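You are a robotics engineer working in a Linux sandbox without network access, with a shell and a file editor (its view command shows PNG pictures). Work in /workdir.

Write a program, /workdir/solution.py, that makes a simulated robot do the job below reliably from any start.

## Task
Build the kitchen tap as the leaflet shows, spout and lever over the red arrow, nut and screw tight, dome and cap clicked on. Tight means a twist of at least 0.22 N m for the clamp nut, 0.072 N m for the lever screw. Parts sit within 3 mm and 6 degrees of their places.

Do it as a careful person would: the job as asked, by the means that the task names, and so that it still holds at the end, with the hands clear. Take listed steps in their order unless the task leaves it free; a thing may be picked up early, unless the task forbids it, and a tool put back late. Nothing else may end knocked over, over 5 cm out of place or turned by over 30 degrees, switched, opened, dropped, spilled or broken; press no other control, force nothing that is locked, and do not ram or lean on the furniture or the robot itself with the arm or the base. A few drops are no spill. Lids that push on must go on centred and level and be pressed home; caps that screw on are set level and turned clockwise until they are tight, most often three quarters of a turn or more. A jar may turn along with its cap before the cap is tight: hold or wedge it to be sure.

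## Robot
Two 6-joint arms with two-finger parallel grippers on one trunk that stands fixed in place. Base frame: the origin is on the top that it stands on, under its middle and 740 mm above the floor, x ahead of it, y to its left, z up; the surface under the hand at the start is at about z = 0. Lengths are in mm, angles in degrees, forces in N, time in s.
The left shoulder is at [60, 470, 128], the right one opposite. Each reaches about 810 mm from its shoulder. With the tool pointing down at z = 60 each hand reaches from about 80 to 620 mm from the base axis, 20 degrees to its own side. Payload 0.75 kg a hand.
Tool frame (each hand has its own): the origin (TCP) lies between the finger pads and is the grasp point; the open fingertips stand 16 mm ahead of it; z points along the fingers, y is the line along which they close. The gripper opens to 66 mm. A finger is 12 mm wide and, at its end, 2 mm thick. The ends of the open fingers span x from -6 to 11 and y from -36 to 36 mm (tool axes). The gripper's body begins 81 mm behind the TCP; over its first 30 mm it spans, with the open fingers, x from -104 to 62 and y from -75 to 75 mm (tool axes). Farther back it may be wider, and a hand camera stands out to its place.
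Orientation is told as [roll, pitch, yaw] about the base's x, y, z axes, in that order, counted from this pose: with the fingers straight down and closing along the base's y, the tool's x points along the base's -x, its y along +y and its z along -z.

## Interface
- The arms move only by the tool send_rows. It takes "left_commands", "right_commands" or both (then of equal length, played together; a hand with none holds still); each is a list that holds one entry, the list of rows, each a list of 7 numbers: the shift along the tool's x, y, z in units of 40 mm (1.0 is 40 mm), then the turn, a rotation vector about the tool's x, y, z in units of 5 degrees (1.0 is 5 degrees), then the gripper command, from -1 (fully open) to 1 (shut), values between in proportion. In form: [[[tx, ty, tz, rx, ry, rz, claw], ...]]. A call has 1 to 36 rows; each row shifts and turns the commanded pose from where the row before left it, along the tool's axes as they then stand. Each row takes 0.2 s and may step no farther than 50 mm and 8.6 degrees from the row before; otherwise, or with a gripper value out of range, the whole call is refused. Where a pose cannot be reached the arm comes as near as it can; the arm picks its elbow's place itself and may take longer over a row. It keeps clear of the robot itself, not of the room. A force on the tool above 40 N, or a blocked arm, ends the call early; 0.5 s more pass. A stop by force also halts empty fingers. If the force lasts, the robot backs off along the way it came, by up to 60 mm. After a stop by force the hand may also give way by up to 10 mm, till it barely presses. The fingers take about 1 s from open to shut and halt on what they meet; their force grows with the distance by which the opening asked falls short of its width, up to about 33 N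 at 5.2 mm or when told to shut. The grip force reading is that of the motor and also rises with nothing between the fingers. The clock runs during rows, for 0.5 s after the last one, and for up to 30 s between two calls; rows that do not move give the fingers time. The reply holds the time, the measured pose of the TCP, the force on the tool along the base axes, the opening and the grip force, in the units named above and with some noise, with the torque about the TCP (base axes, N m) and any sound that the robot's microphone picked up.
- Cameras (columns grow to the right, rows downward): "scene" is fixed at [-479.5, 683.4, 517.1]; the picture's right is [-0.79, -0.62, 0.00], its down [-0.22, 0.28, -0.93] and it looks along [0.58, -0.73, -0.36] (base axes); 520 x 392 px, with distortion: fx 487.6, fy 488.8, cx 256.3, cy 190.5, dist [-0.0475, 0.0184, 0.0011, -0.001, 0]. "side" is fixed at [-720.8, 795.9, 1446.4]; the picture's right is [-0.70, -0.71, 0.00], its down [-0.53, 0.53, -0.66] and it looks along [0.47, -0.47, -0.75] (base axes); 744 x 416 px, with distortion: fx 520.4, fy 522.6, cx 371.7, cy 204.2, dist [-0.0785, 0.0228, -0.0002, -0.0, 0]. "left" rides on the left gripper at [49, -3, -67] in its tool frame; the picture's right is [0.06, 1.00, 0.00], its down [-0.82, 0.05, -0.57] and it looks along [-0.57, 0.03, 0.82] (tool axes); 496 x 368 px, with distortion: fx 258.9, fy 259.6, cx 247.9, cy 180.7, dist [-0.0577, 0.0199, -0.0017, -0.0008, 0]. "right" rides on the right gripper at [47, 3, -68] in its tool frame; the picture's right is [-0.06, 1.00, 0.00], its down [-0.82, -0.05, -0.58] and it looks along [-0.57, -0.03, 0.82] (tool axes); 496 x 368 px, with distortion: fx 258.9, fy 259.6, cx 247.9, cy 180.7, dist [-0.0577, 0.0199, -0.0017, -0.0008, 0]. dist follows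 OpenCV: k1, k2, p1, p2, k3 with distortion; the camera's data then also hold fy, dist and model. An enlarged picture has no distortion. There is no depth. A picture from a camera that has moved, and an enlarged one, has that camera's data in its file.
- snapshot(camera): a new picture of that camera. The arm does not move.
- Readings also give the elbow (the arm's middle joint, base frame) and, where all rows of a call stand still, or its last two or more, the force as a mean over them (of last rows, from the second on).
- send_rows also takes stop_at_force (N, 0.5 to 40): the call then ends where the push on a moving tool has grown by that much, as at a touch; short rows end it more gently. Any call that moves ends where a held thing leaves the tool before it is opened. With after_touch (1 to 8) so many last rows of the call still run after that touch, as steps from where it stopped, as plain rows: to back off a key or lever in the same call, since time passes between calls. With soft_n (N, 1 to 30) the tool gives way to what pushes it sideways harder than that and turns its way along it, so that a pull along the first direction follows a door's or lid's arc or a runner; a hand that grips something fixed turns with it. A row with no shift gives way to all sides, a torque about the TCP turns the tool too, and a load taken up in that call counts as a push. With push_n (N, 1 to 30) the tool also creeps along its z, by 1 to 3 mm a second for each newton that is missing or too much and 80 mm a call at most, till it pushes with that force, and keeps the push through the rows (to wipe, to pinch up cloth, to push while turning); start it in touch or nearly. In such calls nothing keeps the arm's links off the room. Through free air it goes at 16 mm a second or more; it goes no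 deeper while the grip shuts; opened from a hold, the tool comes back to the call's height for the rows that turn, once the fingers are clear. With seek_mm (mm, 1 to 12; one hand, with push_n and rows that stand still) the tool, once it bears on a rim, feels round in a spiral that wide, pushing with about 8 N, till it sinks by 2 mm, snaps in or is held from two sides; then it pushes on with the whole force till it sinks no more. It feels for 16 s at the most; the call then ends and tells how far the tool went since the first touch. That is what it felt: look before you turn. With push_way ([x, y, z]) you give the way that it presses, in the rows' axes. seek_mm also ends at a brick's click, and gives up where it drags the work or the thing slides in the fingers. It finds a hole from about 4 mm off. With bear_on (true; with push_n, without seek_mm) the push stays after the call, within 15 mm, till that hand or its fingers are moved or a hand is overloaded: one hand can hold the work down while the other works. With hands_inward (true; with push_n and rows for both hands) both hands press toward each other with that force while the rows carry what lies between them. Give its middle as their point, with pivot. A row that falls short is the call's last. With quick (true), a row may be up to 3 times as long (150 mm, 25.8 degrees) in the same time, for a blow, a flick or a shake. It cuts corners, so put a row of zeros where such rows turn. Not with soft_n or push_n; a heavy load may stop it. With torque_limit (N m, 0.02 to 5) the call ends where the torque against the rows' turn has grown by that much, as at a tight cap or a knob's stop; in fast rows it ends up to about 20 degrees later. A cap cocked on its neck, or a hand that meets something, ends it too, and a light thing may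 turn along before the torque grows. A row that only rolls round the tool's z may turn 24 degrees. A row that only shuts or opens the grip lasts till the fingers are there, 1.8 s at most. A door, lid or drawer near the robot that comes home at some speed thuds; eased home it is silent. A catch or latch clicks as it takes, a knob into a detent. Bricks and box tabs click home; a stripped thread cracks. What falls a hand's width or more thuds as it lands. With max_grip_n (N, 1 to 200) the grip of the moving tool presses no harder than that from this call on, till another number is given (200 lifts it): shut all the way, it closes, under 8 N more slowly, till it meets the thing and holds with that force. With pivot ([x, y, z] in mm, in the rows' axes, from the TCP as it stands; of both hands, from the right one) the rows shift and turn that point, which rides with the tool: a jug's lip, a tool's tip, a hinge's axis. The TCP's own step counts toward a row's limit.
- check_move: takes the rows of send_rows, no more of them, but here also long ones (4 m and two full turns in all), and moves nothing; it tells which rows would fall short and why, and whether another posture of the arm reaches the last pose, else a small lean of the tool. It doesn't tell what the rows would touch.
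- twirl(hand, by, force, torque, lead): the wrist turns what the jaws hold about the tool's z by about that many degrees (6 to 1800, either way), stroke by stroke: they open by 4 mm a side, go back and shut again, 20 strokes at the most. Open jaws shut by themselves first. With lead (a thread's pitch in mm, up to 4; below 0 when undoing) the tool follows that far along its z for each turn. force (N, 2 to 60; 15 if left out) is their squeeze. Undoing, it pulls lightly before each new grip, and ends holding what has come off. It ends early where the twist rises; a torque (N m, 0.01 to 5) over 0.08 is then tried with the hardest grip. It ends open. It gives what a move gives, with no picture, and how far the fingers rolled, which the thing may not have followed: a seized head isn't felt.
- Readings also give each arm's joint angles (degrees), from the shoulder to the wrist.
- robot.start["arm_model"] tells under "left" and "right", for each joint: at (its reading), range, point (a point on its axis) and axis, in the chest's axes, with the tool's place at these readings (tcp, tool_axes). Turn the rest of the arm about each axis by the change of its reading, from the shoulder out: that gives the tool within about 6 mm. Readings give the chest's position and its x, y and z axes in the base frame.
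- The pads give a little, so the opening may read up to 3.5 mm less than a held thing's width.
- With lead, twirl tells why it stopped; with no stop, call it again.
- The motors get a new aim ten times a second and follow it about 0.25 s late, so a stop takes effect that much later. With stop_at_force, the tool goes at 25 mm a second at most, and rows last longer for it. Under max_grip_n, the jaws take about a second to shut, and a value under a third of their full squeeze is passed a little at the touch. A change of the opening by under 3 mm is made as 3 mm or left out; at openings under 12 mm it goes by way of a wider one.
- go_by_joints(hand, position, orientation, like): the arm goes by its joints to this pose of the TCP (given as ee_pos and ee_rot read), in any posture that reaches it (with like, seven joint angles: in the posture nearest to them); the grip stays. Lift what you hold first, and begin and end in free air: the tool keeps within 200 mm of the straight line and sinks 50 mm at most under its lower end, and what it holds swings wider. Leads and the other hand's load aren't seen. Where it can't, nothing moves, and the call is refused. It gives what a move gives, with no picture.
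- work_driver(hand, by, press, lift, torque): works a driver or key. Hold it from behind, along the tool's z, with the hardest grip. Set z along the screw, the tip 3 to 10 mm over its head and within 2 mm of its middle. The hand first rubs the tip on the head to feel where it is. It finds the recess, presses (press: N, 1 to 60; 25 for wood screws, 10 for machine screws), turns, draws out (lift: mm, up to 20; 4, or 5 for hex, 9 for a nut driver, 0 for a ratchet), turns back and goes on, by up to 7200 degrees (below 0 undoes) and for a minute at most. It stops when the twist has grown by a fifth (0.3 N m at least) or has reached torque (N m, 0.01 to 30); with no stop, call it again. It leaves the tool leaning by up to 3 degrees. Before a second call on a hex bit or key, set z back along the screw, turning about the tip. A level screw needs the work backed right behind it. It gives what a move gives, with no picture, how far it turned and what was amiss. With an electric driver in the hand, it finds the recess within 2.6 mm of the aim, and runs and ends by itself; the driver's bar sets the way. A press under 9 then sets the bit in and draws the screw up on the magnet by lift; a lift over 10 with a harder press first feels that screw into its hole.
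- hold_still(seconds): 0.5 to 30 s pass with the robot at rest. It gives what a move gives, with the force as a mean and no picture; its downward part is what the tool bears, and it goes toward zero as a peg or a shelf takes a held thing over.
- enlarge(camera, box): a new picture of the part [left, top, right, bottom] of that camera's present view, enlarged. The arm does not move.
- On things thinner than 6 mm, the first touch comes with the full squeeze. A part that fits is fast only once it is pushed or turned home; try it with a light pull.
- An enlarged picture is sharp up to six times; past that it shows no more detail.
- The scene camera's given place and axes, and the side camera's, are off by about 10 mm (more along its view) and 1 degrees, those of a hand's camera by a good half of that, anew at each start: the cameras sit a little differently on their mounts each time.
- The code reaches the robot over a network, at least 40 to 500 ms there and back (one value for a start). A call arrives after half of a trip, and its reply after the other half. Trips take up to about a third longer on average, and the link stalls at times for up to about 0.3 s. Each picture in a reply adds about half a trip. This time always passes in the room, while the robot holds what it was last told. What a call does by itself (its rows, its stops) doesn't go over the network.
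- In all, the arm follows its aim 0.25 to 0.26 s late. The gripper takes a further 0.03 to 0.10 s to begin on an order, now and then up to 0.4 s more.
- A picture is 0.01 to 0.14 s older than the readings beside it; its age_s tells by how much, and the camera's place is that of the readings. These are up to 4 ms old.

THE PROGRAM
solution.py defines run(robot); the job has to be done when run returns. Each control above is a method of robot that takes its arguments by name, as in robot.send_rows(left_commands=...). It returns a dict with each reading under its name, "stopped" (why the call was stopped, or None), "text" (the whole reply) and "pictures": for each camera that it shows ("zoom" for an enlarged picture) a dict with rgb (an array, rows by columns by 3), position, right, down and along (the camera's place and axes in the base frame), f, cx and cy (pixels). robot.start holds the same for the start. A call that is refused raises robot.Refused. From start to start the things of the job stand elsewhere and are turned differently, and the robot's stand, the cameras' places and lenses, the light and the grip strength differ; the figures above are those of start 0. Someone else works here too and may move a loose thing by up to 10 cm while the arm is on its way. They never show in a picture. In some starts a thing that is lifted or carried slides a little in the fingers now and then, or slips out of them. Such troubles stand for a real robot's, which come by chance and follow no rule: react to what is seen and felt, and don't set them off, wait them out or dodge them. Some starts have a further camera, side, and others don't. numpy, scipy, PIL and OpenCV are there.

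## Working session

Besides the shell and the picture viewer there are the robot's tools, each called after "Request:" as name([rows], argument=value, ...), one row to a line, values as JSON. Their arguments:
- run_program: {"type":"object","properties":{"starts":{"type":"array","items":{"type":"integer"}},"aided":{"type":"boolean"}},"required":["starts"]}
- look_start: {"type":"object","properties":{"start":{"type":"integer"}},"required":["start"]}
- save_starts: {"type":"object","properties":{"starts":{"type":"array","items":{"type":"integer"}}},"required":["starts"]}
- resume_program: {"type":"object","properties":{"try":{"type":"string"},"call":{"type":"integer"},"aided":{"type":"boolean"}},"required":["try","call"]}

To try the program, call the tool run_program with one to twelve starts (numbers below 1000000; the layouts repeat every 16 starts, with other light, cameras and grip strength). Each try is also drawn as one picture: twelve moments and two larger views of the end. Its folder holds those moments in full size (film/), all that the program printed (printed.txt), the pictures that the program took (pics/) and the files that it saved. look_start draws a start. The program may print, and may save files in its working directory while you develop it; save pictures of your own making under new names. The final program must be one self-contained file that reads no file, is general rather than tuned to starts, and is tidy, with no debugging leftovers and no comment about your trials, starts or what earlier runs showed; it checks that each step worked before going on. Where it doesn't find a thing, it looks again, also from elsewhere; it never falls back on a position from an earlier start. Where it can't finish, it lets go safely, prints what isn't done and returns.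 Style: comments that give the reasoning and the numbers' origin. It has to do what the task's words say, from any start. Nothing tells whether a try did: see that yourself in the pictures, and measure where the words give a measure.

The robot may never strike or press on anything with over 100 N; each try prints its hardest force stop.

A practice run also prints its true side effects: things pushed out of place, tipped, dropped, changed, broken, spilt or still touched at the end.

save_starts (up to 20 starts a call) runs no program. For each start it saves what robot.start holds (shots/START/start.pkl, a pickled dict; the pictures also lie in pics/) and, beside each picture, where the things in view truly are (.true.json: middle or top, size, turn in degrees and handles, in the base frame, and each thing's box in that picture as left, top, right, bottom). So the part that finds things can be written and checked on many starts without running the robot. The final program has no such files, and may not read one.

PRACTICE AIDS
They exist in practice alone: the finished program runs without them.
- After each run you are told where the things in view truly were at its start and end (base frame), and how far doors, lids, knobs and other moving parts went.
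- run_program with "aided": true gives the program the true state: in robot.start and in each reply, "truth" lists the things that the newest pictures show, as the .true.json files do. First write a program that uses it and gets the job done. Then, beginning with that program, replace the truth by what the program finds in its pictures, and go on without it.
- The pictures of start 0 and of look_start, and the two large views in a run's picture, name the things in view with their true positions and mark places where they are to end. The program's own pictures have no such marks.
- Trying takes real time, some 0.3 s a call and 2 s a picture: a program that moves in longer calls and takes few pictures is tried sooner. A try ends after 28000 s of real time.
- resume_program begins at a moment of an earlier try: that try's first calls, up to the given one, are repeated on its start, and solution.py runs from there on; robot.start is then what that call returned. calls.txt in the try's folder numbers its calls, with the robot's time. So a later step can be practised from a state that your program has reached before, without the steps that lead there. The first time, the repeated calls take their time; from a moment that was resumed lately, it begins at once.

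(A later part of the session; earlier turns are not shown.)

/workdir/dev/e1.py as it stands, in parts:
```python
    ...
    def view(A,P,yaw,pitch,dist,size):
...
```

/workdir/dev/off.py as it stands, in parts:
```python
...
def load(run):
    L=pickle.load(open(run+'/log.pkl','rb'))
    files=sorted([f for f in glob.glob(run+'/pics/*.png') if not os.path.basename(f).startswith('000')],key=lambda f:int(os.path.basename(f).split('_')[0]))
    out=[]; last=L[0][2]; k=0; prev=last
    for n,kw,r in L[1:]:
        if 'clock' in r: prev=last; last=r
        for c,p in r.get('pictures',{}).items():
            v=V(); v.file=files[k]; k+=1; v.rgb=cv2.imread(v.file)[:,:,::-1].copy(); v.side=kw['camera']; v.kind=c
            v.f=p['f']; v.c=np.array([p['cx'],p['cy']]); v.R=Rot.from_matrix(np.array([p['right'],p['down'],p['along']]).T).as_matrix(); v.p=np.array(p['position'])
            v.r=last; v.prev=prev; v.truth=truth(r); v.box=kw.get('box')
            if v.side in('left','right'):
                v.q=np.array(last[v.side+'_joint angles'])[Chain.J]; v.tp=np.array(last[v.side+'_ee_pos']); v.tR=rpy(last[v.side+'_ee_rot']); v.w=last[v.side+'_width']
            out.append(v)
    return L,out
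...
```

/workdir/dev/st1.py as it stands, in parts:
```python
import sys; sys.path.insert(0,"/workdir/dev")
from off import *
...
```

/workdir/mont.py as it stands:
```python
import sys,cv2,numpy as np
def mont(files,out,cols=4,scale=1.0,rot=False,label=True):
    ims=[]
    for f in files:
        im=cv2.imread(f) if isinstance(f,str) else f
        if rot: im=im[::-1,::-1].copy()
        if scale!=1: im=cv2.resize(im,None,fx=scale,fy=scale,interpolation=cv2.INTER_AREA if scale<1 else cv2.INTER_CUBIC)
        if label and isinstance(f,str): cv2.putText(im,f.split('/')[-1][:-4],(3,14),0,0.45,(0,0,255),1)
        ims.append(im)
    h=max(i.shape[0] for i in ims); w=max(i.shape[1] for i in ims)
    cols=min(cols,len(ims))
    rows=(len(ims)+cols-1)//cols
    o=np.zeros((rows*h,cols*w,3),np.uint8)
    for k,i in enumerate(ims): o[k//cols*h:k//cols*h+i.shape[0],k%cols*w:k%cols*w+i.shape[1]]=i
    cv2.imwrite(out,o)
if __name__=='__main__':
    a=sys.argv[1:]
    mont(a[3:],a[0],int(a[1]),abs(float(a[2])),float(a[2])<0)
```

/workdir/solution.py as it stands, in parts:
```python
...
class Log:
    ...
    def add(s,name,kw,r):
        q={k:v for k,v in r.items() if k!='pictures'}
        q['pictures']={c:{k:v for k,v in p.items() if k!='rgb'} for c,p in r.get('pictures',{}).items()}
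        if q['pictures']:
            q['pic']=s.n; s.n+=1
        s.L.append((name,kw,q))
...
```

```bash
mkdir -p /workdir/src; cd /workdir
cat > src/10_geometry.py <<'E'


# ---------------------------------------------------------------- geometry
# Poses are 4x4 matrices, lengths mm, angles degrees.

X, Y, Z = np.eye(3)


def unit(v):
    return v / np.maximum(np.linalg.norm(v, axis=-1, keepdims=True), 1e-9)


def wrap(angle, period=360):
    return (angle + period / 2) % period - period / 2


def rot(vector):
    return cv2.Rodrigues(np.radians(np.asarray(vector, float)))[0]


def rotvec(matrix):
    return np.degrees(cv2.Rodrigues(np.ascontiguousarray(matrix[:3, :3]))[0].ravel())


def pose(rotation=np.eye(3), place=(0, 0, 0)):
    result = np.eye(4)
    result[:3, :3], result[:3, 3] = rotation, place
    return result


def shift(place):
    return pose(place=place)


def turn(vector):
    return pose(rot(vector))


def inv(T):
    return pose(T[:3, :3].T, -T[:3, :3].T @ T[:3, 3])


def apply(T, points):
    return np.asarray(points, float) @ T[:3, :3].T + T[:3, 3]


def from_six(six):
    return pose(rot(six[:3]), six[3:])


def to_six(T):
    return np.r_[rotvec(T), T[:3, 3]]


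def heading(T):
    return math.degrees(math.atan2(T[1, 0], T[0, 0]))


def lean(T):
    return math.degrees(math.acos(np.clip(T[2, 2], -1, 1)))


def compass(angles):
    a = np.radians(angles)
    return np.stack([np.cos(a), np.sin(a), np.zeros_like(a)], -1)


def cross(a, b):
    """np.cross for single vectors, without its overhead."""
    return np.array([a[1] * b[2] - a[2] * b[1], a[2] * b[0] - a[0] * b[2], a[0] * b[1] - a[1] * b[0]])


def swing(axis, a, b):
    """The angle about an axis that takes a towards b."""
    return math.degrees(math.atan2(axis @ cross(a, b), a @ b - (a @ axis) * (b @ axis)))


def jacobian(function, x, step=1e-3):
    value = function(x)
    return value, np.array([(function(x + e * step) - value) / step for e in np.eye(len(x))]).T


DOWN = turn(180 * Y)  # the tool's orientation at roll, pitch, yaw = 0


class Trouble(Exception):
    """A step did not work out; its caller may try again in another way."""
E
cat > src/20_chain.py <<'E'


# ---------------------------------------------------------------- kinematics

JOINTS = [0, 1, 3, 4, 5, 6]  # the third of the seven reported angles is a dummy


class Chain:
    """An arm as its motors report it: waist, shoulder, elbow and a spherical wrist."""

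    def __init__(self, start, side):
        model = start["arm_model"][side]
        chest = pose(np.array(start["chest axes"]).T, start["chest position"])
        self.home = np.array(model["at"])[JOINTS]
        self.low, self.high = np.array(model["range"])[JOINTS].T
        self.points = apply(chest, np.array(model["point"])[JOINTS])
        self.axes = unit(np.array(model["axis"])[JOINTS] @ chest[:3, :3].T)
        tool = chest @ pose(np.array(model["tool_axes"]).T, model["tcp"])
        self.tool = pose(Rotation.from_matrix(tool[:3, :3]).as_matrix(), tool[:3, 3])
        self.shoulder = self.points[1]
        self.wrist_in_tool = apply(inv(self.tool), self.points[4])

    def links(self, q):
        """How each link has moved since the start."""
        moved, result = np.eye(4), []
        for axis, point, angle in zip(self.axes, self.points, q - self.home):
            R = rot(axis * angle)
            moved = moved @ pose(R, point - R @ point)
            result.append(moved)
        return result

    def forward(self, q):
        return self.links(q)[-1] @ self.tool

    def inverse(self, T):
        """Joint angles for a pose, elbow up and wrist unflipped; None beyond reach."""
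        a = self.axes
        upper, fore = self.points[2] - self.shoulder, self.points[4] - self.points[2]
        wrist = apply(T, self.wrist_in_tool) - self.shoulder
        bend = (wrist @ wrist - upper @ upper - fore @ fore) / (2 * math.sqrt((upper @ upper) * (fore @ fore)))
        if abs(bend) > 1:
            return None
        d = np.zeros(6)
        d[0] = swing(a[0], upper + fore, wrist)
        d[2] = math.degrees(math.acos(bend)) - swing(a[2], upper, fore)
        waist, elbow = rot(a[0] * d[0]), rot(a[2] * d[2])
        d[1] = swing(a[1], upper + elbow @ fore, waist.T @ wrist)
        rest = (waist @ rot(a[1] * d[1]) @ elbow).T @ T[:3, :3] @ self.tool[:3, :3].T
        d[4] = math.degrees(math.acos(np.clip(a[3] @ rest @ self.tool[:3, 2], -1, 1)))
        at_home = swing(a[4], a[3], self.tool[:3, 2])
        d[4] = math.copysign(d[4], at_home) - at_home
        pitch = rot(a[4] * d[4])
        d[3] = swing(a[3], pitch @ a[5], rest @ a[5])
        d[5] = swing(a[5], a[4], (rot(a[3] * d[3]) @ pitch).T @ rest @ a[4])
        return wrap(self.home + d)

    def allows(self, q, spare=3.0):
        """Inside the joint ranges, and off the straight elbow (11 degrees) and the straight wrist."""
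        return (q is not None and (q > self.low + spare).all() and (q < self.high - spare).all()
                and q[2] > 18 and q[4] > 14)
E
cat > src/40_vision.py <<'E'


# ---------------------------------------------------------------- fitting outlines to pictures

# An edge is told by a step in one mix of red, green and blue, which is higher inside the thing.
# Chrome takes any colour, so there a step of any kind counts.
ANY = np.zeros(3)
RED = np.array([1.0, -1.0, 0.0])
YELLOW = np.array([0.5, 0.5, -1.0])
PALE = np.array([0.7, 0.3, 0.0])
DARK = np.array([0.0, -0.4, -0.6])
BLUE = np.array([-1.0, -0.3, 0.8])
DIRECTIONS = 12  # edge directions told apart in coarse searches


class View:
    """One undistorted picture of a hand camera, with the joint angles at which it was taken."""

    def __init__(self, arm, picture):
        self.arm, self.q, self.width = arm, arm.joints_of(picture), arm.width
        self.rgb = np.ascontiguousarray(picture["rgb"])
        self.f, self.centre = picture["f"], np.array([picture["cx"], picture["cy"]])
        self.size = np.array(self.rgb.shape[1::-1])

    @property
    def camera(self):
        """Worked out anew each time, so that old pictures gain from a later calibration."""
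        return self.arm.tool_at(self.q) @ self.arm.mount

    def pixels(self, in_camera):
        return self.centre + self.f * in_camera[..., :2] / np.maximum(in_camera[..., 2:], 1.0)

    def project(self, points):
        return self.pixels(apply(inv(self.camera), points))

    def rays(self, pixels):
        flat = (np.asarray(pixels, float) - self.centre) / self.f
        return unit(np.concatenate([flat, np.ones_like(flat[..., :1])], -1) @ self.camera[:3, :3].T)

    def on_level(self, pixels, height):
        eye, rays = self.camera[:3, 3], self.rays(pixels)
        return eye + rays * (height - eye[2]) / np.minimum(rays[..., 2:], -1e-3)

    def shows(self, pixels, border=3):
        return ((pixels > border) & (pixels < self.size - 1 - border)).all(-1)

    def smooth(self):
        return cv2.GaussianBlur(self.rgb.astype(np.float32), (0, 0), 0.8)

    def mask_of(self, solids):
        """The pixels covered by convex solids, each given by points in the camera's frame."""
        mask = np.zeros(self.rgb.shape[:2], np.uint8)
        for solid in solids:
            corners = np.clip(self.pixels(solid), -5000, 5000)
            cv2.fillConvexPoly(mask, cv2.convexHull(np.round(corners).astype(np.int32)), 1)
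        return mask

    def fingers(self):
        to_camera = inv(self.arm.mount)
        mask = self.mask_of([apply(to_camera, finger) for finger in finger_solids(self.width)])
        return cv2.dilate(mask, np.ones((7, 7), np.uint8))


class Outline:
    """Points along a thing's visible edges: place, direction, outward side and kind of edge."""

    def __init__(self):
        self.rows = np.zeros((0, 4, 3))

    def add(self, points, along, outward, mix):
        self.rows = np.concatenate([self.rows, np.stack(np.broadcast_arrays(points, along, outward, mix), 1)])

    def line(self, a, b, outward, mix, count):
        a, b = np.asarray(a, float), np.asarray(b, float)
        self.add(a + (b - a) * np.linspace(0.12, 0.88, count)[:, None], unit(b - a), outward, mix)

    def circle(self, radius, height, mix, angles, outward=1):
        spokes = compass(angles)
        self.add(spokes * radius + Z * height, compass(angles + 90), spokes * outward, mix)

    def flanks(self, radius, low, high, eye, mix, count):
        """The two lines along which an upright cylinder turns away from the eye."""
        distance = math.hypot(*eye[:2])
        if distance > 1.5 * radius:
            spread = math.degrees(math.acos(radius / distance))
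            for spoke in compass(swing(Z, X, eye) + np.array([spread, -spread])):
                self.line(spoke * radius + Z * low, spoke * radius + Z * high, spoke, mix, count)

    def keep(self, which):
        self.rows = self.rows[which]
        return self

    @property
    def points(self):
        return self.rows[:, 0]


class Overlay:
    """An outline laid over one picture."""

    def __init__(self, view, camera, outline, hidden):
        self.view, self.to_camera, self.outline, self.hidden = view, inv(camera), outline, hidden
        self.image = view.smooth()
        self.slopes = np.stack([cv2.Sobel(self.image, cv2.CV_32F, *d, ksize=3) / 8 for d in ((1, 0), (0, 1))])
        # Most of any picture is plain, so the median slope is the camera's grain.
        self.grain = max(0.35, float(np.median(np.linalg.norm(self.slopes[0, ::3, ::3], axis=-1))))

    def lay(self, T):
        """Model points in sight, their pixels, outward normals in the picture and colour mixes."""
        relative = self.to_camera @ T
        points, along, outward, mix = self.outline(inv(relative)[:3, 3]).rows.transpose(1, 0, 2)
        at, ahead, outside = (self.view.pixels(apply(relative, points + 0.1 * d)) for d in (0, along, outward))
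        normals = unit(ahead - at)[:, ::-1] * [1, -1]
        normals *= np.where(((outside - at) * normals).sum(1, keepdims=True) < 0, -1, 1)
        seen = self.view.shows(at)
        columns, rows = np.round(at[seen]).astype(int).T
        seen[seen] = self.hidden[rows, columns] == 0
        return points[seen], at[seen], normals[seen], mix[seen]

    @functools.cached_property
    def edge_maps(self):
        """For each direction, how clearly (0 to 1) each pixel lies on an edge of that direction."""
        return edge_maps(self.slopes, self.grain) * (self.hidden == 0)

    def slide(self, T, reach):
        """The best place for the outline within reach (mm) across the line of sight, and its score."""
        points, at, normals, _ = self.lay(T)
        if len(at) < 12:
            return T, 0.0
        scale = apply(self.to_camera @ T, points.mean(0))[2] / self.view.f
        span = int(min(reach / scale, 150)) + 1
        votes = np.zeros((2 * span + 1, 2 * span + 1), np.float32)
        for corner, direction in zip(np.round(at).astype(int) - span, direction_of(normals)):
            (left, top), (right, bottom) = np.maximum(corner, 0), np.minimum(corner + 2 * span + 1, self.view.size)
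            votes[top - corner[1]:bottom - corner[1], left - corner[0]:right - corner[0]] += \
                self.edge_maps[direction, top:bottom, left:right]
        _, score, _, best = cv2.minMaxLoc(votes)
        return shift((np.array(best) - span) * scale @ self.to_camera[:2, :3]) @ T, score / (len(at) + 10)

    def match(self, T, reach):
        """For each model point, the likeliest edge within reach (pixels) along its normal."""
        points, at, normals, mix = self.lay(T)
        if not len(at):
            return points, at, normals, np.zeros(0)
        steps = np.arange(-reach - 1.5, reach + 1.6, 0.5)
        grid = (at[:, None] + normals[:, None] * steps[:, None]).astype(np.float32)
        colours = cv2.remap(self.image, grid, None, cv2.INTER_LINEAR, borderMode=cv2.BORDER_REPLICATE)
        fall = colours[:, :-2] - colours[:, 2:]
        rise = np.where(mix.any(1)[:, None], 1.5 * np.einsum("nsc,nc->ns", fall, mix), np.linalg.norm(fall, axis=2))
        before, here, after, steps = rise[:, :-2], rise[:, 1:-1], rise[:, 2:], steps[2:-2]
        clarity = np.where((here >= before) & (here > after) & (here > 2.5 * self.grain),
                           here / (np.abs(here) + 6 * self.grain), 0)
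        pick = np.arange(len(at)), (clarity * np.exp(-0.5 * (steps / reach) ** 2)).argmax(1)
        between = 0.25 * (before[pick] - after[pick]) / np.minimum(before[pick] - 2 * here[pick] + after[pick], -1e-6)
        offsets = steps[pick[1]] + np.clip(between, -0.5, 0.5)
        return points, at + normals * offsets[:, None], normals, clarity[pick]


def direction_of(normals):
    return np.round(np.arctan2(normals[..., 1], normals[..., 0]) / np.pi * DIRECTIONS).astype(int) % DIRECTIONS


def edge_maps(slopes, grain):
    xx, xy, yy = ((slopes[i] * slopes[j]).sum(-1) for i, j in ((0, 0), (0, 1), (1, 1)))
    energy = xx + yy + 1e-6
    # Dividing by the strongest slope nearby keeps a glaring edge as thin as a faint one.
    clarity = np.sqrt(energy / (cv2.dilate(energy, np.ones((5, 5), np.uint8)) + (5 * grain) ** 2))
    maps = []
    for c, s, _ in compass(np.arange(DIRECTIONS) * 180 / DIRECTIONS).tolist():
        maps.append(clarity * ((c * c * xx + 2 * c * s * xy + s * s * yy) / energy) ** 4)
    return np.array(maps)


Fit = collections.namedtuple("Fit", "pose share count information")


def refine(overlays, T, expected, spread, reaches=(4, 3, 2, 1.5)):
    """Move a pose until its outline lies on the pictures' edges.

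    spread tells how far (degrees about, mm along its own axes) the pose may be from the expected one.
    The result's share is the part of the outline in sight that found an edge.
    """
    x, prior = to_six(inv(expected) @ T), np.diag(1 / np.square(np.asarray(spread, float)))
    for reach in reaches:
        matches = [overlay.match(expected @ from_six(x), reach) for overlay in overlays]
        clarity = np.concatenate([match[3] for match in matches])
        if len(clarity) < 12:
            return Fit(T, 0.0, 0, np.zeros((6, 6)))

        def misses(six, origin=expected):
            moved = origin @ from_six(six)
            return np.concatenate([((o.view.pixels(apply(o.to_camera @ moved, points)) - found) * normals).sum(1)
                                   for o, (points, found, normals, _) in zip(overlays, matches)])

        for _ in range(3):
            miss, slope = jacobian(misses, x)
            weights = clarity / (1 + (miss / (0.3 * reach)) ** 2)
            x = x - np.linalg.solve(slope.T * weights @ slope + prior, slope.T @ (weights * miss) + prior @ x)
    T = expected @ from_six(x)
    miss, slope = jacobian(lambda six: misses(six, T), np.zeros(6))
    hits = (np.abs(miss) < 1.0) & (clarity > 0)
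    return Fit(T, hits.mean(), int(hits.sum()), slope[hits].T @ slope[hits])
E
cat > src/45_shapes.py <<'E'


# ---------------------------------------------------------------- the stand and the hand

# The stand's frame lies on the bench under the tap body, with x along the red arrow.
SLAB_TOP, SLAB_BACK, SLAB_FRONT, SLAB_SIDE, SLAB_BEVEL = 50.0, -74.5, 75.5, 55.0, 2.5
BODY_RADIUS, BODY_TOP = 20.5, 124.0
ARROW = np.array([(67.1, 0), (50.9, 16), (50.9, 5.3), (37.5, 5.3), (37.5, -5.3), (50.9, -5.3), (50.9, -16)])


def cylinder(radius, low, high):
    rim = compass(np.arange(0, 360, 15)) * radius
    return np.vstack([rim + Z * low, rim + Z * high])


def stand_outline(eye):
    outline = Outline()
    corners = np.c_[ARROW, np.full(len(ARROW), SLAB_TOP)]
    for a, b in zip(corners, np.roll(corners, -1, 0)):
        outline.line(a, b, cross(b - a, Z), RED, int(np.linalg.norm(b - a) / 2.4))
    corners = np.array([(SLAB_FRONT, SLAB_SIDE, SLAB_TOP), (SLAB_BACK, SLAB_SIDE, SLAB_TOP),
                        (SLAB_BACK, -SLAB_SIDE, SLAB_TOP), (SLAB_FRONT, -SLAB_SIDE, SLAB_TOP)])
    for a, b in zip(corners, np.roll(corners, -1, 0)):
        outward = unit(cross(b - a, Z))
        behind = (a - eye) @ outward
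        if behind > 0:  # only the far edges stand out against the bench
            bevel = SLAB_BEVEL * (outward if behind > eye[2] - SLAB_TOP else Z)
            outline.line(a - bevel, b - bevel, outward, PALE, 20)
    # Drop what the body hides: lines of sight that pass through it below its top.
    sight = outline.points[:, None] + (eye - outline.points)[:, None] * \
        np.linspace(0, (BODY_TOP + 2 - SLAB_TOP) / max(eye[2] - SLAB_TOP, 80), 30)[:, None]
    outline.keep(np.hypot(sight[..., 0], sight[..., 1]).min(1) > BODY_RADIUS + 2)
    outline.flanks(BODY_RADIUS, SLAB_TOP, BODY_TOP, eye, YELLOW, 16)
    facing = swing(Z, X, eye)
    spread = math.degrees(math.acos(min(1.0, BODY_RADIUS / math.hypot(*eye[:2]))))
    far_rim = facing + np.linspace(spread + 6, 354 - spread, 30)
    outline.circle(BODY_RADIUS, BODY_TOP, YELLOW, far_rim[np.abs(wrap(far_rim - 180)) > 16])  # but for the notch
    if spread > 50:
        outline.circle(BODY_RADIUS, SLAB_TOP, YELLOW, facing + np.linspace(6 - spread, spread - 6, 20))
    return outline


# A fingertip ends 15.8 mm ahead of the TCP and spans x from -1.3 to 8.7, so its middle is off the tool's axis.
TIP_Z, TIP_FAR, TIP_NEAR, TIP_THICKNESS = 15.8, -1.3, 8.7, 1.6
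FINGER_TAPER = [0.38, 0.27, 0.06, 0.42]  # growth per mm behind the tip: far side, camera side, inner face, back
FULL_OPENING = 66.0


def finger_section(width, back):
    """Corners of the +y finger some mm behind its tip: far inner, near inner, near outer, far outer."""
    far, near = TIP_FAR - FINGER_TAPER[0] * back, TIP_NEAR + FINGER_TAPER[1] * back
    inner = width / 2 + FINGER_TAPER[2] * back
    outer = width / 2 + TIP_THICKNESS + FINGER_TAPER[3] * min(back, 56)
    return np.c_[[far, near, near, far], [inner, inner, outer, outer], np.full(4, TIP_Z - back)]


def finger_solids(width):
    """Each finger as two convex pieces: the blade, and the knuckle beside the camera."""
    blade = np.vstack([finger_section(width, back) for back in (0, 56, 75)])
    knuckle = np.vstack([finger_section(width, 54), finger_section(width, 64) + 9 * X,
                         finger_section(width, 76) + 6 * X])
    return [solid * [1, side, 1] for solid in (blade, knuckle) for side in (1, -1)]


def finger_outline(width):
    outline = Outline()
    for side in (1, -1):
        tip, root = (finger_section(width, back) * [1, side, 1] for back in (0, 14))
        outline.line(tip[0], tip[1], -side * Y, DARK, 14)
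        outline.line(tip[0], root[0], -side * Y, DARK, 14)
        outline.line(tip[2], root[2], X, DARK, 14)
    return outline
E
cat > src/00_head.py <<'E'
"""Builds the kitchen tap."""
import collections
import functools
import itertools
import math

import cv2
import numpy as np
from scipy import ndimage
from scipy.spatial import cKDTree
from scipy.spatial.transform import Rotation
E
cat > src/30_arm.py <<'E'


# ---------------------------------------------------------------- one arm

# What the readings do not know: the base's tilt and shift, the six joints' zero errors, and the
# camera's tilt and shift on its mount. These are their likely sizes, from the robot's description.
ERROR_SPREAD = np.array([0.6] * 3 + [4.0] * 3 + [1.2, 1.0, 1.0, 3.0, 2.5, 3.0] + [0.6] * 3 + [6.0] * 3)


def camera_pose(picture):
    axes = np.array([picture["right"], picture["down"], picture["along"]]).T
    return pose(Rotation.from_matrix(axes).as_matrix(), picture["position"])


class Arm:
    """Moves one arm by true poses. q holds the joint angles as read, aim those commanded."""

    def __init__(self, robot, side):
        self.robot, self.side = robot, side
        self.chain = Chain(robot.start, side)
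        self.lens = robot.start["pictures"][side]
        self.told_mount = inv(self.chain.tool) @ camera_pose(self.lens)
        self.set_errors(np.zeros(len(ERROR_SPREAD)))
        self.read(robot.start)
        self.aim, self.goal = self.q.copy(), self.q.copy()
        self.claw = -1.0
        self.heard = ""

    def set_errors(self, errors):
        self.errors = errors
        self.base = shift(self.chain.shoulder) @ from_six(errors[:6]) @ shift(-self.chain.shoulder)
        self.zeros = errors[6:12]
        self.mount = self.told_mount @ from_six(errors[12:])

    def tool_at(self, q):
        return self.base @ self.chain.forward(q + self.zeros)

    @property
    def tool(self):
        return self.tool_at(self.q)

    def solve(self, T, spare=3.0):
        """Joint readings at which the tool truly has this pose, or None."""
        q = self.chain.inverse(inv(self.base) @ T)
        q = None if q is None else q - self.zeros
        return q if self.chain.allows(q, spare) else None

    def joints_from(self, told):
        """Poses are reported finer than joint angles, except where the elbow is nearly straight."""
        q = self.chain.inverse(told)
        return q if q is not None and np.abs(q - self.q).max() < 3 else self.q

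    def joints_of(self, picture):
        return self.joints_from(camera_pose(picture) @ inv(self.told_mount))

    def read(self, reply):
        side = self.side
        self.q = np.array(reply[side + "_joint angles"])[JOINTS]
        attitude = Rotation.from_euler("xyz", reply[side + "_ee_rot"], degrees=True).as_matrix()
        self.q = self.joints_from(pose(attitude, reply[side + "_ee_pos"]) @ DOWN)
        self.force = np.array(reply.get(side + "_mean force", reply[side + "_force"]))
        self.moment = np.array(reply[side + "_moment"])
        self.width = reply[side + "_width"]

    def send(self, aims, speed=40.0, rest=0, **options):
        """Command a line of joint angles at so many mm a row. Returns why it ended early, or None."""
        path = [self.aim]
        for aim in aims:
            last = path[-1]
            step = to_six(inv(self.chain.forward(last)) @ self.chain.forward(aim))
            size = max(np.linalg.norm(step[3:]), 5.5 * np.linalg.norm(step[:3]), 5.5 * np.abs(aim - last).max())
            count = max(1, math.ceil(size / speed))  # 40 mm go with 7.3 degrees, under a row's 50 and 8.6
            path += [last + (aim - last) * (k + 1) / count for k in range(count)]
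        path += [path[-1]] * rest
        poses = [self.chain.forward(q) for q in path]
        steps = [to_six(inv(a) @ b) for a, b in zip(poses, poses[1:])]
        rows = [np.r_[step[3:] / 40, step[:3] / 5, self.claw].tolist() for step in steps]
        for first in range(0, len(rows), 36):
            reply = self.robot.send_rows(**{self.side + "_commands": [rows[first:first + 36]]}, **options)
            self.read(reply)
            self.heard += " ".join(re.findall("click|crack|thud", reply["text"]))
            why = reply["stopped"] or ("out of reach" if "out of reach" in reply["text"] else None)
            if why:
                self.aim, self.goal = self.q.copy(), self.q.copy()  # the robot does the same
                return why
        self.aim = path[-1]
        return None

    def look(self, points=None, margin=10.0):
        """A picture enlarged on these points, with a margin in mm; without points, the whole view."""
        size = np.array(self.lens["rgb"].shape[1::-1])
        low, high = np.zeros(2), size
        if points is not None:
            seen = apply(inv(self.tool @ self.mount), np.atleast_2d(points))
            depth = np.maximum(seen[:, 2:], 20)
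            flat = seen[:, :2] / depth
            flat = flat * (1 + self.lens["dist"][0] * np.minimum((flat ** 2).sum(1, keepdims=True), 1))
            at, pad = [self.lens["cx"], self.lens["cy"]] + self.lens["f"] * flat, self.lens["f"] * margin / depth
            low, high = (at - pad).min(0), (at + pad).max(0)
            half = size / 2 * np.clip(((high - low) / size).max(), 1 / 6, 1)  # no detail is gained past six times
            middle = np.clip((low + high) / 2, half, size - half)
            low, high = middle - half, middle + half
        reply = self.robot.enlarge(camera=self.side, box=[int(round(v)) for v in (*low, *high)])
        return View(self, reply["pictures"]["zoom"])
E
sed -i 's/^import math$/import math\nimport re/' src/00_head.py
cat > src/50_calib.py <<'E'


# ---------------------------------------------------------------- calibration

def colour_masks(view):
    """Where a picture is brass-yellow and where it is red, by ratios, which the light changes little."""
    r, g, b = view.smooth().transpose(2, 0, 1) + 4
    return (b < 0.55 * r) & (b < 0.66 * g) & (g > 0.6 * r), (g < 0.56 * r) & (b < 0.62 * r) & (b > 0.72 * g)


def fit_stand(view, expected, reach):
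    """The stand's pose as this view has it, sought within reach (mm) of the expected one."""
    camera = view.camera
    body = cylinder(BODY_RADIUS, SLAB_TOP, BODY_TOP)
    arrow = np.c_[ARROW, np.full(len(ARROW), SLAB_TOP)]
    middle = apply(expected, Z * SLAB_TOP)
    scale = np.linalg.norm(middle - camera[:3, 3]) / view.f
    span = int(reach / scale) + 1
    found = [np.pad(mask.astype(np.float32), span) for mask in colour_masks(view)]
    overlay = Overlay(view, camera, stand_outline, view.fingers())
    starts = []
    for roll in (-8, -4, 0, 4, 8):  # the wrist's zero errors also turn the picture
        T = shift(middle) @ turn(unit(middle - camera[:3, 3]) * roll) @ shift(-middle) @ expected
        drawn = [view.mask_of([apply(inv(camera) @ T, solid)]).astype(np.float32) for solid in (body, arrow)]
        votes = sum(cv2.matchTemplate(a, b - 0.6 * cv2.blur(b, (31, 31)), cv2.TM_CCORR) / (b.sum() + 300)
                    for a, b in zip(found, drawn))
        _, score, _, best = cv2.minMaxLoc(votes)
        starts.append((score, shift(camera[:3, :2] @ (np.array(best) - span) * scale) @ T))
    starts = [T for _, T in sorted(starts, key=lambda s: -s[0])[:2]]
    fits = [refine([overlay], T, T, [4] * 3 + [15] * 3, (12, 9, 6, 4, 3, 2, 1.5)) for T in starts]
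    return max(fits, key=lambda fit: fit.count)


def fit_fingers(view):
    """The tool's pose in the camera's frame, from the two fingertips."""
    overlay = Overlay(view, np.eye(4), lambda eye: finger_outline(view.width), np.zeros(view.rgb.shape[:2]))
    expected = inv(view.arm.mount)
    starts = [overlay.slide(shift(Z * depth) @ expected, 16) for depth in np.arange(-18, 18.1, 2)]
    starts = [T for T, _ in sorted(starts, key=lambda s: -s[1])[:4]]
    fits = [refine([overlay], T, expected, [0.6] * 3 + [8] * 3, (8, 5, 3, 2, 1.5)) for T in starts]
    return max(fits, key=lambda fit: fit.count)


class Calibration:
    """Finds both arms' errors and the stand's pose from all sightings of the stand and of the fingers."""

    def __init__(self, arms, stand):
        self.arms, self.stand = arms, stand
        self.sightings = []

    def note(self, arm, q, in_camera, information, floor):
        """floor is the error (degrees, mm) left however sharp the picture is: gear play and flex."""
        doubt = np.linalg.inv(information + 1e-4 * np.eye(6)) + np.diag(np.repeat(floor, 3) ** 2)
        self.sightings.append((arm, q, in_camera, np.linalg.cholesky(np.linalg.inv(doubt)).T))

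    def add_stand(self, view, reach):
        fit = fit_stand(view, self.stand, reach)
        good = fit.share > 0.7 and fit.count > 70
        if good:
            self.note(view.arm, view.q, inv(view.camera) @ fit.pose, fit.information, (0.08, 0.25))
            self.solve()
        return good

    def add_fingers(self, view):
        fit = fit_fingers(view)
        good = fit.share > 0.8 and fit.count > 65
        if good:
            self.note(view.arm, None, fit.pose, fit.information, (0.15, 0.1))
            self.solve()
        return good

    def adopt(self, x):
        self.stand = pose(rot(Z * x[2]), (x[0], x[1], 0))
        for arm, errors in zip(self.arms, x[3:].reshape(2, -1)):
            arm.set_errors(errors)

    def misses(self, x):
        self.adopt(x)
        result = []
        for arm, q, in_camera, weight in self.sightings:
            expected = inv(arm.mount) if q is None else inv(arm.tool_at(q) @ arm.mount) @ self.stand
            result.append(weight @ to_six(inv(in_camera) @ expected))
        return np.concatenate(result)

    def solve(self):
        x = np.concatenate([self.stand[:2, 3], [heading(self.stand)]] + [arm.errors for arm in self.arms])
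        prior = np.diag(np.r_[0, 0, 0, np.tile(ERROR_SPREAD ** -2, 2)])
        for tolerance in (300, 20, 4):  # first let a new sighting pull, then discount any that disagrees
            miss, slope = jacobian(self.misses, x, 0.01)
            weights = np.repeat(1 / (1 + (miss.reshape(-1, 6) ** 2).sum(1) / tolerance ** 2), 6)
            x = x - np.linalg.solve(slope.T * weights @ slope + prior + 1e-6 * np.eye(len(x)),
                                    slope.T @ (weights * miss) + prior @ x)
        self.adopt(x)
E
cat > build.py <<'E'
import sys,glob
src=''.join(open(f).read() for f in sorted(glob.glob('/workdir/src/*.py')))
open('/workdir/dev/lib.py','w').write(src)
open('/workdir/solution.py','w').write(src+''.join('\n'+open('/workdir/dev/'+f).read() for f in sys.argv[1:]))
E
cat > dev/ol.py <<'E'
"""offline helpers on top of lib"""
import sys,os,glob,pickle
sys.path.insert(0,'/workdir/dev')
import lib
from lib import *
from mont import mont
np.set_printoptions(precision=2,suppress=True,linewidth=200)
class Dummy: pass
def loadlog(run):
    L=pickle.load(open(run+'/log.pkl','rb'))
    files=sorted([f for f in glob.glob(run+'/pics/*.png') if not os.path.basename(f).startswith('000')],key=lambda f:int(os.path.basename(f).split('_')[0]))
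    for c,p in L[0][2]['pictures'].items(): p['rgb']=cv2.imread(f'{run}/pics/000_{c}.png')[:,:,::-1]
    k=0
    for n,kw,r in L[1:]:
        for c,p in r.get('pictures',{}).items(): p['file']=files[k]; k+=1
    return L
def load(run,arms=None):
    L=loadlog(run); rb=Dummy(); rb.start=L[0][2]
    arms=arms or {s:Arm(rb,s) for s in('left','right')}; vs=[]
    for n,kw,r in L:
        if 'clock' in r:
            for a in arms.values(): a.read(r)
        if n=='enlarge' and kw['camera'] in arms:
            p=r['pictures']['zoom']; p['rgb']=cv2.imread(p['file'])[:,:,::-1]; v=View(arms[kw['camera']],p); v.file=p['file']; v.truth={t['name']:t for t in r.get('truth',[])}; vs.append(v)
    return L,arms,vs
def draw(view,outline,T,camera=None,hidden=None,text='',im=None):
    o=Overlay(view,view.camera if camera is None else camera,outline,view.fingers() if hidden is None else hidden)
    im=view.rgb[:,:,::-1].copy() if im is None else im
    _,at,_,_=o.lay(T); _,found,_,cl=o.match(T,1.5)
    for a,f,c in zip(at,found,cl): cv2.circle(im,tuple(np.round(a*8).astype(int)),7,(0,255,0) if c>0 and np.linalg.norm(a-f)<1 else (255,0,255),-1,cv2.LINE_AA,3)
    cv2.putText(im,text,(3,14),0,.45,(0,0,255))
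    return im
E
cat > /tmp/c.py <<'E'
import sys; sys.path.insert(0,"/workdir/dev")
from ol import *
import time
s=int(sys.argv[1])
L,arms,vs=load(f'runs/006_start{s}')
B={15:(275,10),2:(325,60),9:(275,60),14:(275,10)}[s]
cal=Calibration(list(arms.values()),pose(rot(Z*90),(B[0]+10,B[1]-10,0)))
ims=[]
for side,u in(('left',vs[:45]),('right',vs[45:90])):
    t=time.time(); o=[]
    for k,v in enumerate(u[:30]):
        f=fit_stand(v,cal.stand,50 if k<4 else 15); o.append((round(float(f.share),2),f.count)); cal.add_stand(v,50 if k<4 else 15)
        if k in(5,9,14,29): print(k,arms[side].errors,cal.stand[:2,3],round(heading(cal.stand),2))
    print(o,time.time()-t)
    n=0
    for v in u:
        if v.shows(v.pixels(apply(inv(v.arm.mount),finger_outline(66).points))).all() and n<3:
            f=fit_fingers(v); n+=1; print('  fingers',f.share,to_six(v.arm.mount@f.pose)); ims.append(draw(v,lambda e:finger_outline(66),f.pose,np.eye(4),0*v.fingers()))
pickle.dump(({k:a.errors for k,a in arms.items()},cal.stand),open(f'/tmp/cal{s}.pkl','wb'))
mont(ims[:4],f'v/m{s}.png')
E
python3 build.py; export OMP_NUM_THREADS=1; python3 /tmp/c.py 15 > /tmp/o1 & python3 /tmp/c.py 9 >/tmp/o2; wait; cat /tmp/o1 /tmp/o2
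```

```text
5 [ 0.21 -0.37  0.    0.   -0.    1.41 -0.    0.25  0.08  1.    1.09 -1.23  0.7  -0.11 -0.   -1.77  3.04  1.63] [273.11   7.95] 89.7
9 [ 0.16 -0.37  0.    0.   -0.    2.18 -0.    0.34  0.12  0.94  1.04 -1.23  0.7  -0.09  0.02 -1.81  3.06  1.8 ] [273.31   7.96] 89.75
14 [ 0.14 -0.37  0.    0.   -0.    2.13  0.    0.37  0.12  0.94  1.04 -1.23  0.72 -0.06  0.04 -1.97  3.19  1.74] [273.25   7.98] 89.71
29 [ 0.13 -0.42  0.    0.   -0.    1.7  -0.    0.38  0.09  0.94  1.07 -1.25  0.72 -0.07  0.03 -1.97  3.2   1.69] [273.17   8.04] 89.67
[(0.99, 170), (0.95, 150), (0.99, 161), (0.95, 124), (1.0, 165), (0.97, 143), (0.99, 145), (0.96, 141), (0.97, 130), (0.95, 138), (0.97, 142), (0.96, 158), (1.0, 144), (0.96, 190), (0.98, 160), (1.0, 145), (0.95, 131), (0.99, 142), (0.97, 123), (0.89, 157), (1.0, 150), (0.99, 161), (0.98, 161), (0.96, 139), (0.96, 151), (0.96, 143), (0.94, 154), (0.95, 138), (0.99, 163), (1.0, 147)] 13.070791244506836
  fingers 0.6071428571428571 [ 0.13  0.01 -0.53 -3.81 -3.23 11.04]
  fingers 0.5833333333333334 [-0.22  0.43  0.33 -0.44 -0.09  0.75]
  fingers 0.5952380952380952 [-0.11  0.34  0.29 -0.43 -0.04  0.74]
5 [ 0.41 -0.02 -0.16  0.21 -1.81 -2.48 -0.62  0.21 -0.22  2.66  1.17 -2.56 -0.29  0.44  0.15  2.84  5.93  2.81] [276.17  11.34] 90.07
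9 [ 0.34 -0.03 -0.15  0.19 -1.88 -1.98 -0.61  0.16 -0.13  2.67  1.06 -2.58 -0.31  0.51  0.21  2.18  6.05  2.88] [276.23  11.44] 90.07
14 [ 0.34 -0.08 -0.15  0.19 -1.72 -1.51 -0.61  0.2  -0.1   2.66  1.05 -2.6  -0.29  0.55  0.24  1.88  5.92  3.02] [276.28  11.3 ] 90.08
29 [ 0.41 -0.12 -0.15  0.17 -1.66 -2.33 -0.6   0.28 -0.21  2.64  1.12 -2.59 -0.25  0.57  0.26  1.5   6.12  2.77] [276.41  11.29] 90.09
[(0.94, 122), (0.96, 130), (0.97, 110), (0.98, 145), (0.96, 108), (0.93, 120), (0.98, 127), (0.94, 124), (0.9, 110), (0.91, 102), (0.97, 125), (0.96, 139), (0.96, 143), (0.95, 161), (0.94, 119), (0.97, 154), (0.91, 107), (0.95, 120), (0.96, 120), (0.93, 115), (0.93, 102), (0.93, 104), (0.94, 126), (0.98, 125), (0.99, 151), (0.98, 116), (0.95, 115), (0.95, 104), (0.95, 123), (0.92, 116)] 26.403098821640015
  fingers 0.5476190476190477 [-0.1   0.38  0.13 -0.2   0.01  0.57]
5 [ 0.52 -0.2   0.   -0.    0.    2.14 -0.    0.15  0.15 -4.78  0.13 -0.29 -0.3  -0.23 -0.11 -3.44  2.11 -6.02] [289.5   69.23] 91.57
9 [ 0.56 -0.15  0.   -0.    0.    1.98 -0.    0.15  0.1  -4.77  0.21 -0.22 -0.31 -0.18 -0.08 -3.83  2.29 -6.46] [289.33  69.39] 91.62
14 [ 0.59 -0.16  0.    0.    0.    2.26 -0.    0.14  0.11 -4.79  0.19 -0.19 -0.31 -0.19 -0.09 -3.85  2.18 -6.42] [289.35  69.52] 91.64
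29 [ 0.6  -0.15  0.    0.   -0.    2.04 -0.    0.1   0.14 -4.77  0.2  -0.2  -0.32 -0.18 -0.08 -3.91  2.27 -6.63] [289.12  69.64] 91.61
[(0.93, 184), (0.96, 161), (0.93, 129), (0.88, 128), (0.95, 146), (0.93, 136), (0.98, 152), (0.97, 143), (0.96, 140), (0.93, 136), (0.98, 144), (0.92, 152), (0.94, 129), (0.92, 183), (0.97, 141), (0.96, 131), (0.99, 161), (0.95, 140), (0.93, 128), (0.99, 144), (0.96, 152), (0.98, 141), (0.99, 149), (0.96, 158), (0.94, 159), (0.94, 138), (0.95, 142), (0.98, 161), (0.96, 149), (0.93, 136)] 12.827489852905273
  fingers 0.5833333333333334 [-0.17  0.32  0.27 -0.45 -0.22  0.91]
  fingers 0.5595238095238095 [-0.28  0.35  0.42 -0.61 -0.28  0.98]
  fingers 0.6071428571428571 [-0.29  0.37  0.39 -0.49 -0.29  0.95]
5 [-0.01 -0.32  0.26  0.13  3.13 -1.16  1.04 -0.32  1.12 -3.99 -0.63  0.32  0.52  0.33  0.3  -5.18 -6.89 -0.02] [278.24  60.54] 90.08
9 [ 0.14 -0.36  0.26  0.13  3.05 -2.03  1.03 -0.16  1.1  -4.01 -0.66  0.34  0.6   0.32  0.3  -5.01 -6.11 -0.8 ] [278.28  60.65] 90.09
14 [ 0.13 -0.34  0.26  0.14  2.88 -2.09  1.05 -0.2   1.04 -4.02 -0.58  0.4   0.6   0.32  0.29 -4.6  -6.07 -0.31] [277.88  60.6 ] 90.03
29 [-0.06 -0.25  0.26  0.17  2.75 -1.54  1.04 -0.4   1.13 -3.98 -0.65  0.42  0.58  0.27  0.25 -3.95 -5.99 -0.17] [277.56  60.58] 89.99
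[(0.88, 110), (0.91, 116), (0.95, 119), (0.9, 113), (0.9, 121), (0.92, 118), (0.88, 98), (0.88, 107), (0.9, 101), (0.9, 120), (0.89, 122), (0.95, 108), (0.9, 111), (0.97, 144), (0.89, 109), (0.93, 118), (0.93, 114), (0.92, 109), (0.88, 93), (0.93, 120), (0.94, 121), (0.92, 101), (0.93, 134), (0.87, 98), (0.95, 106), (0.85, 93), (0.85, 100), (0.88, 117), (0.9, 116), (0.89, 115)] 26.96307134628296
  fingers 0.6190476190476191 [-0.09  0.38  0.26 -0.51 -0.16  0.97]
```

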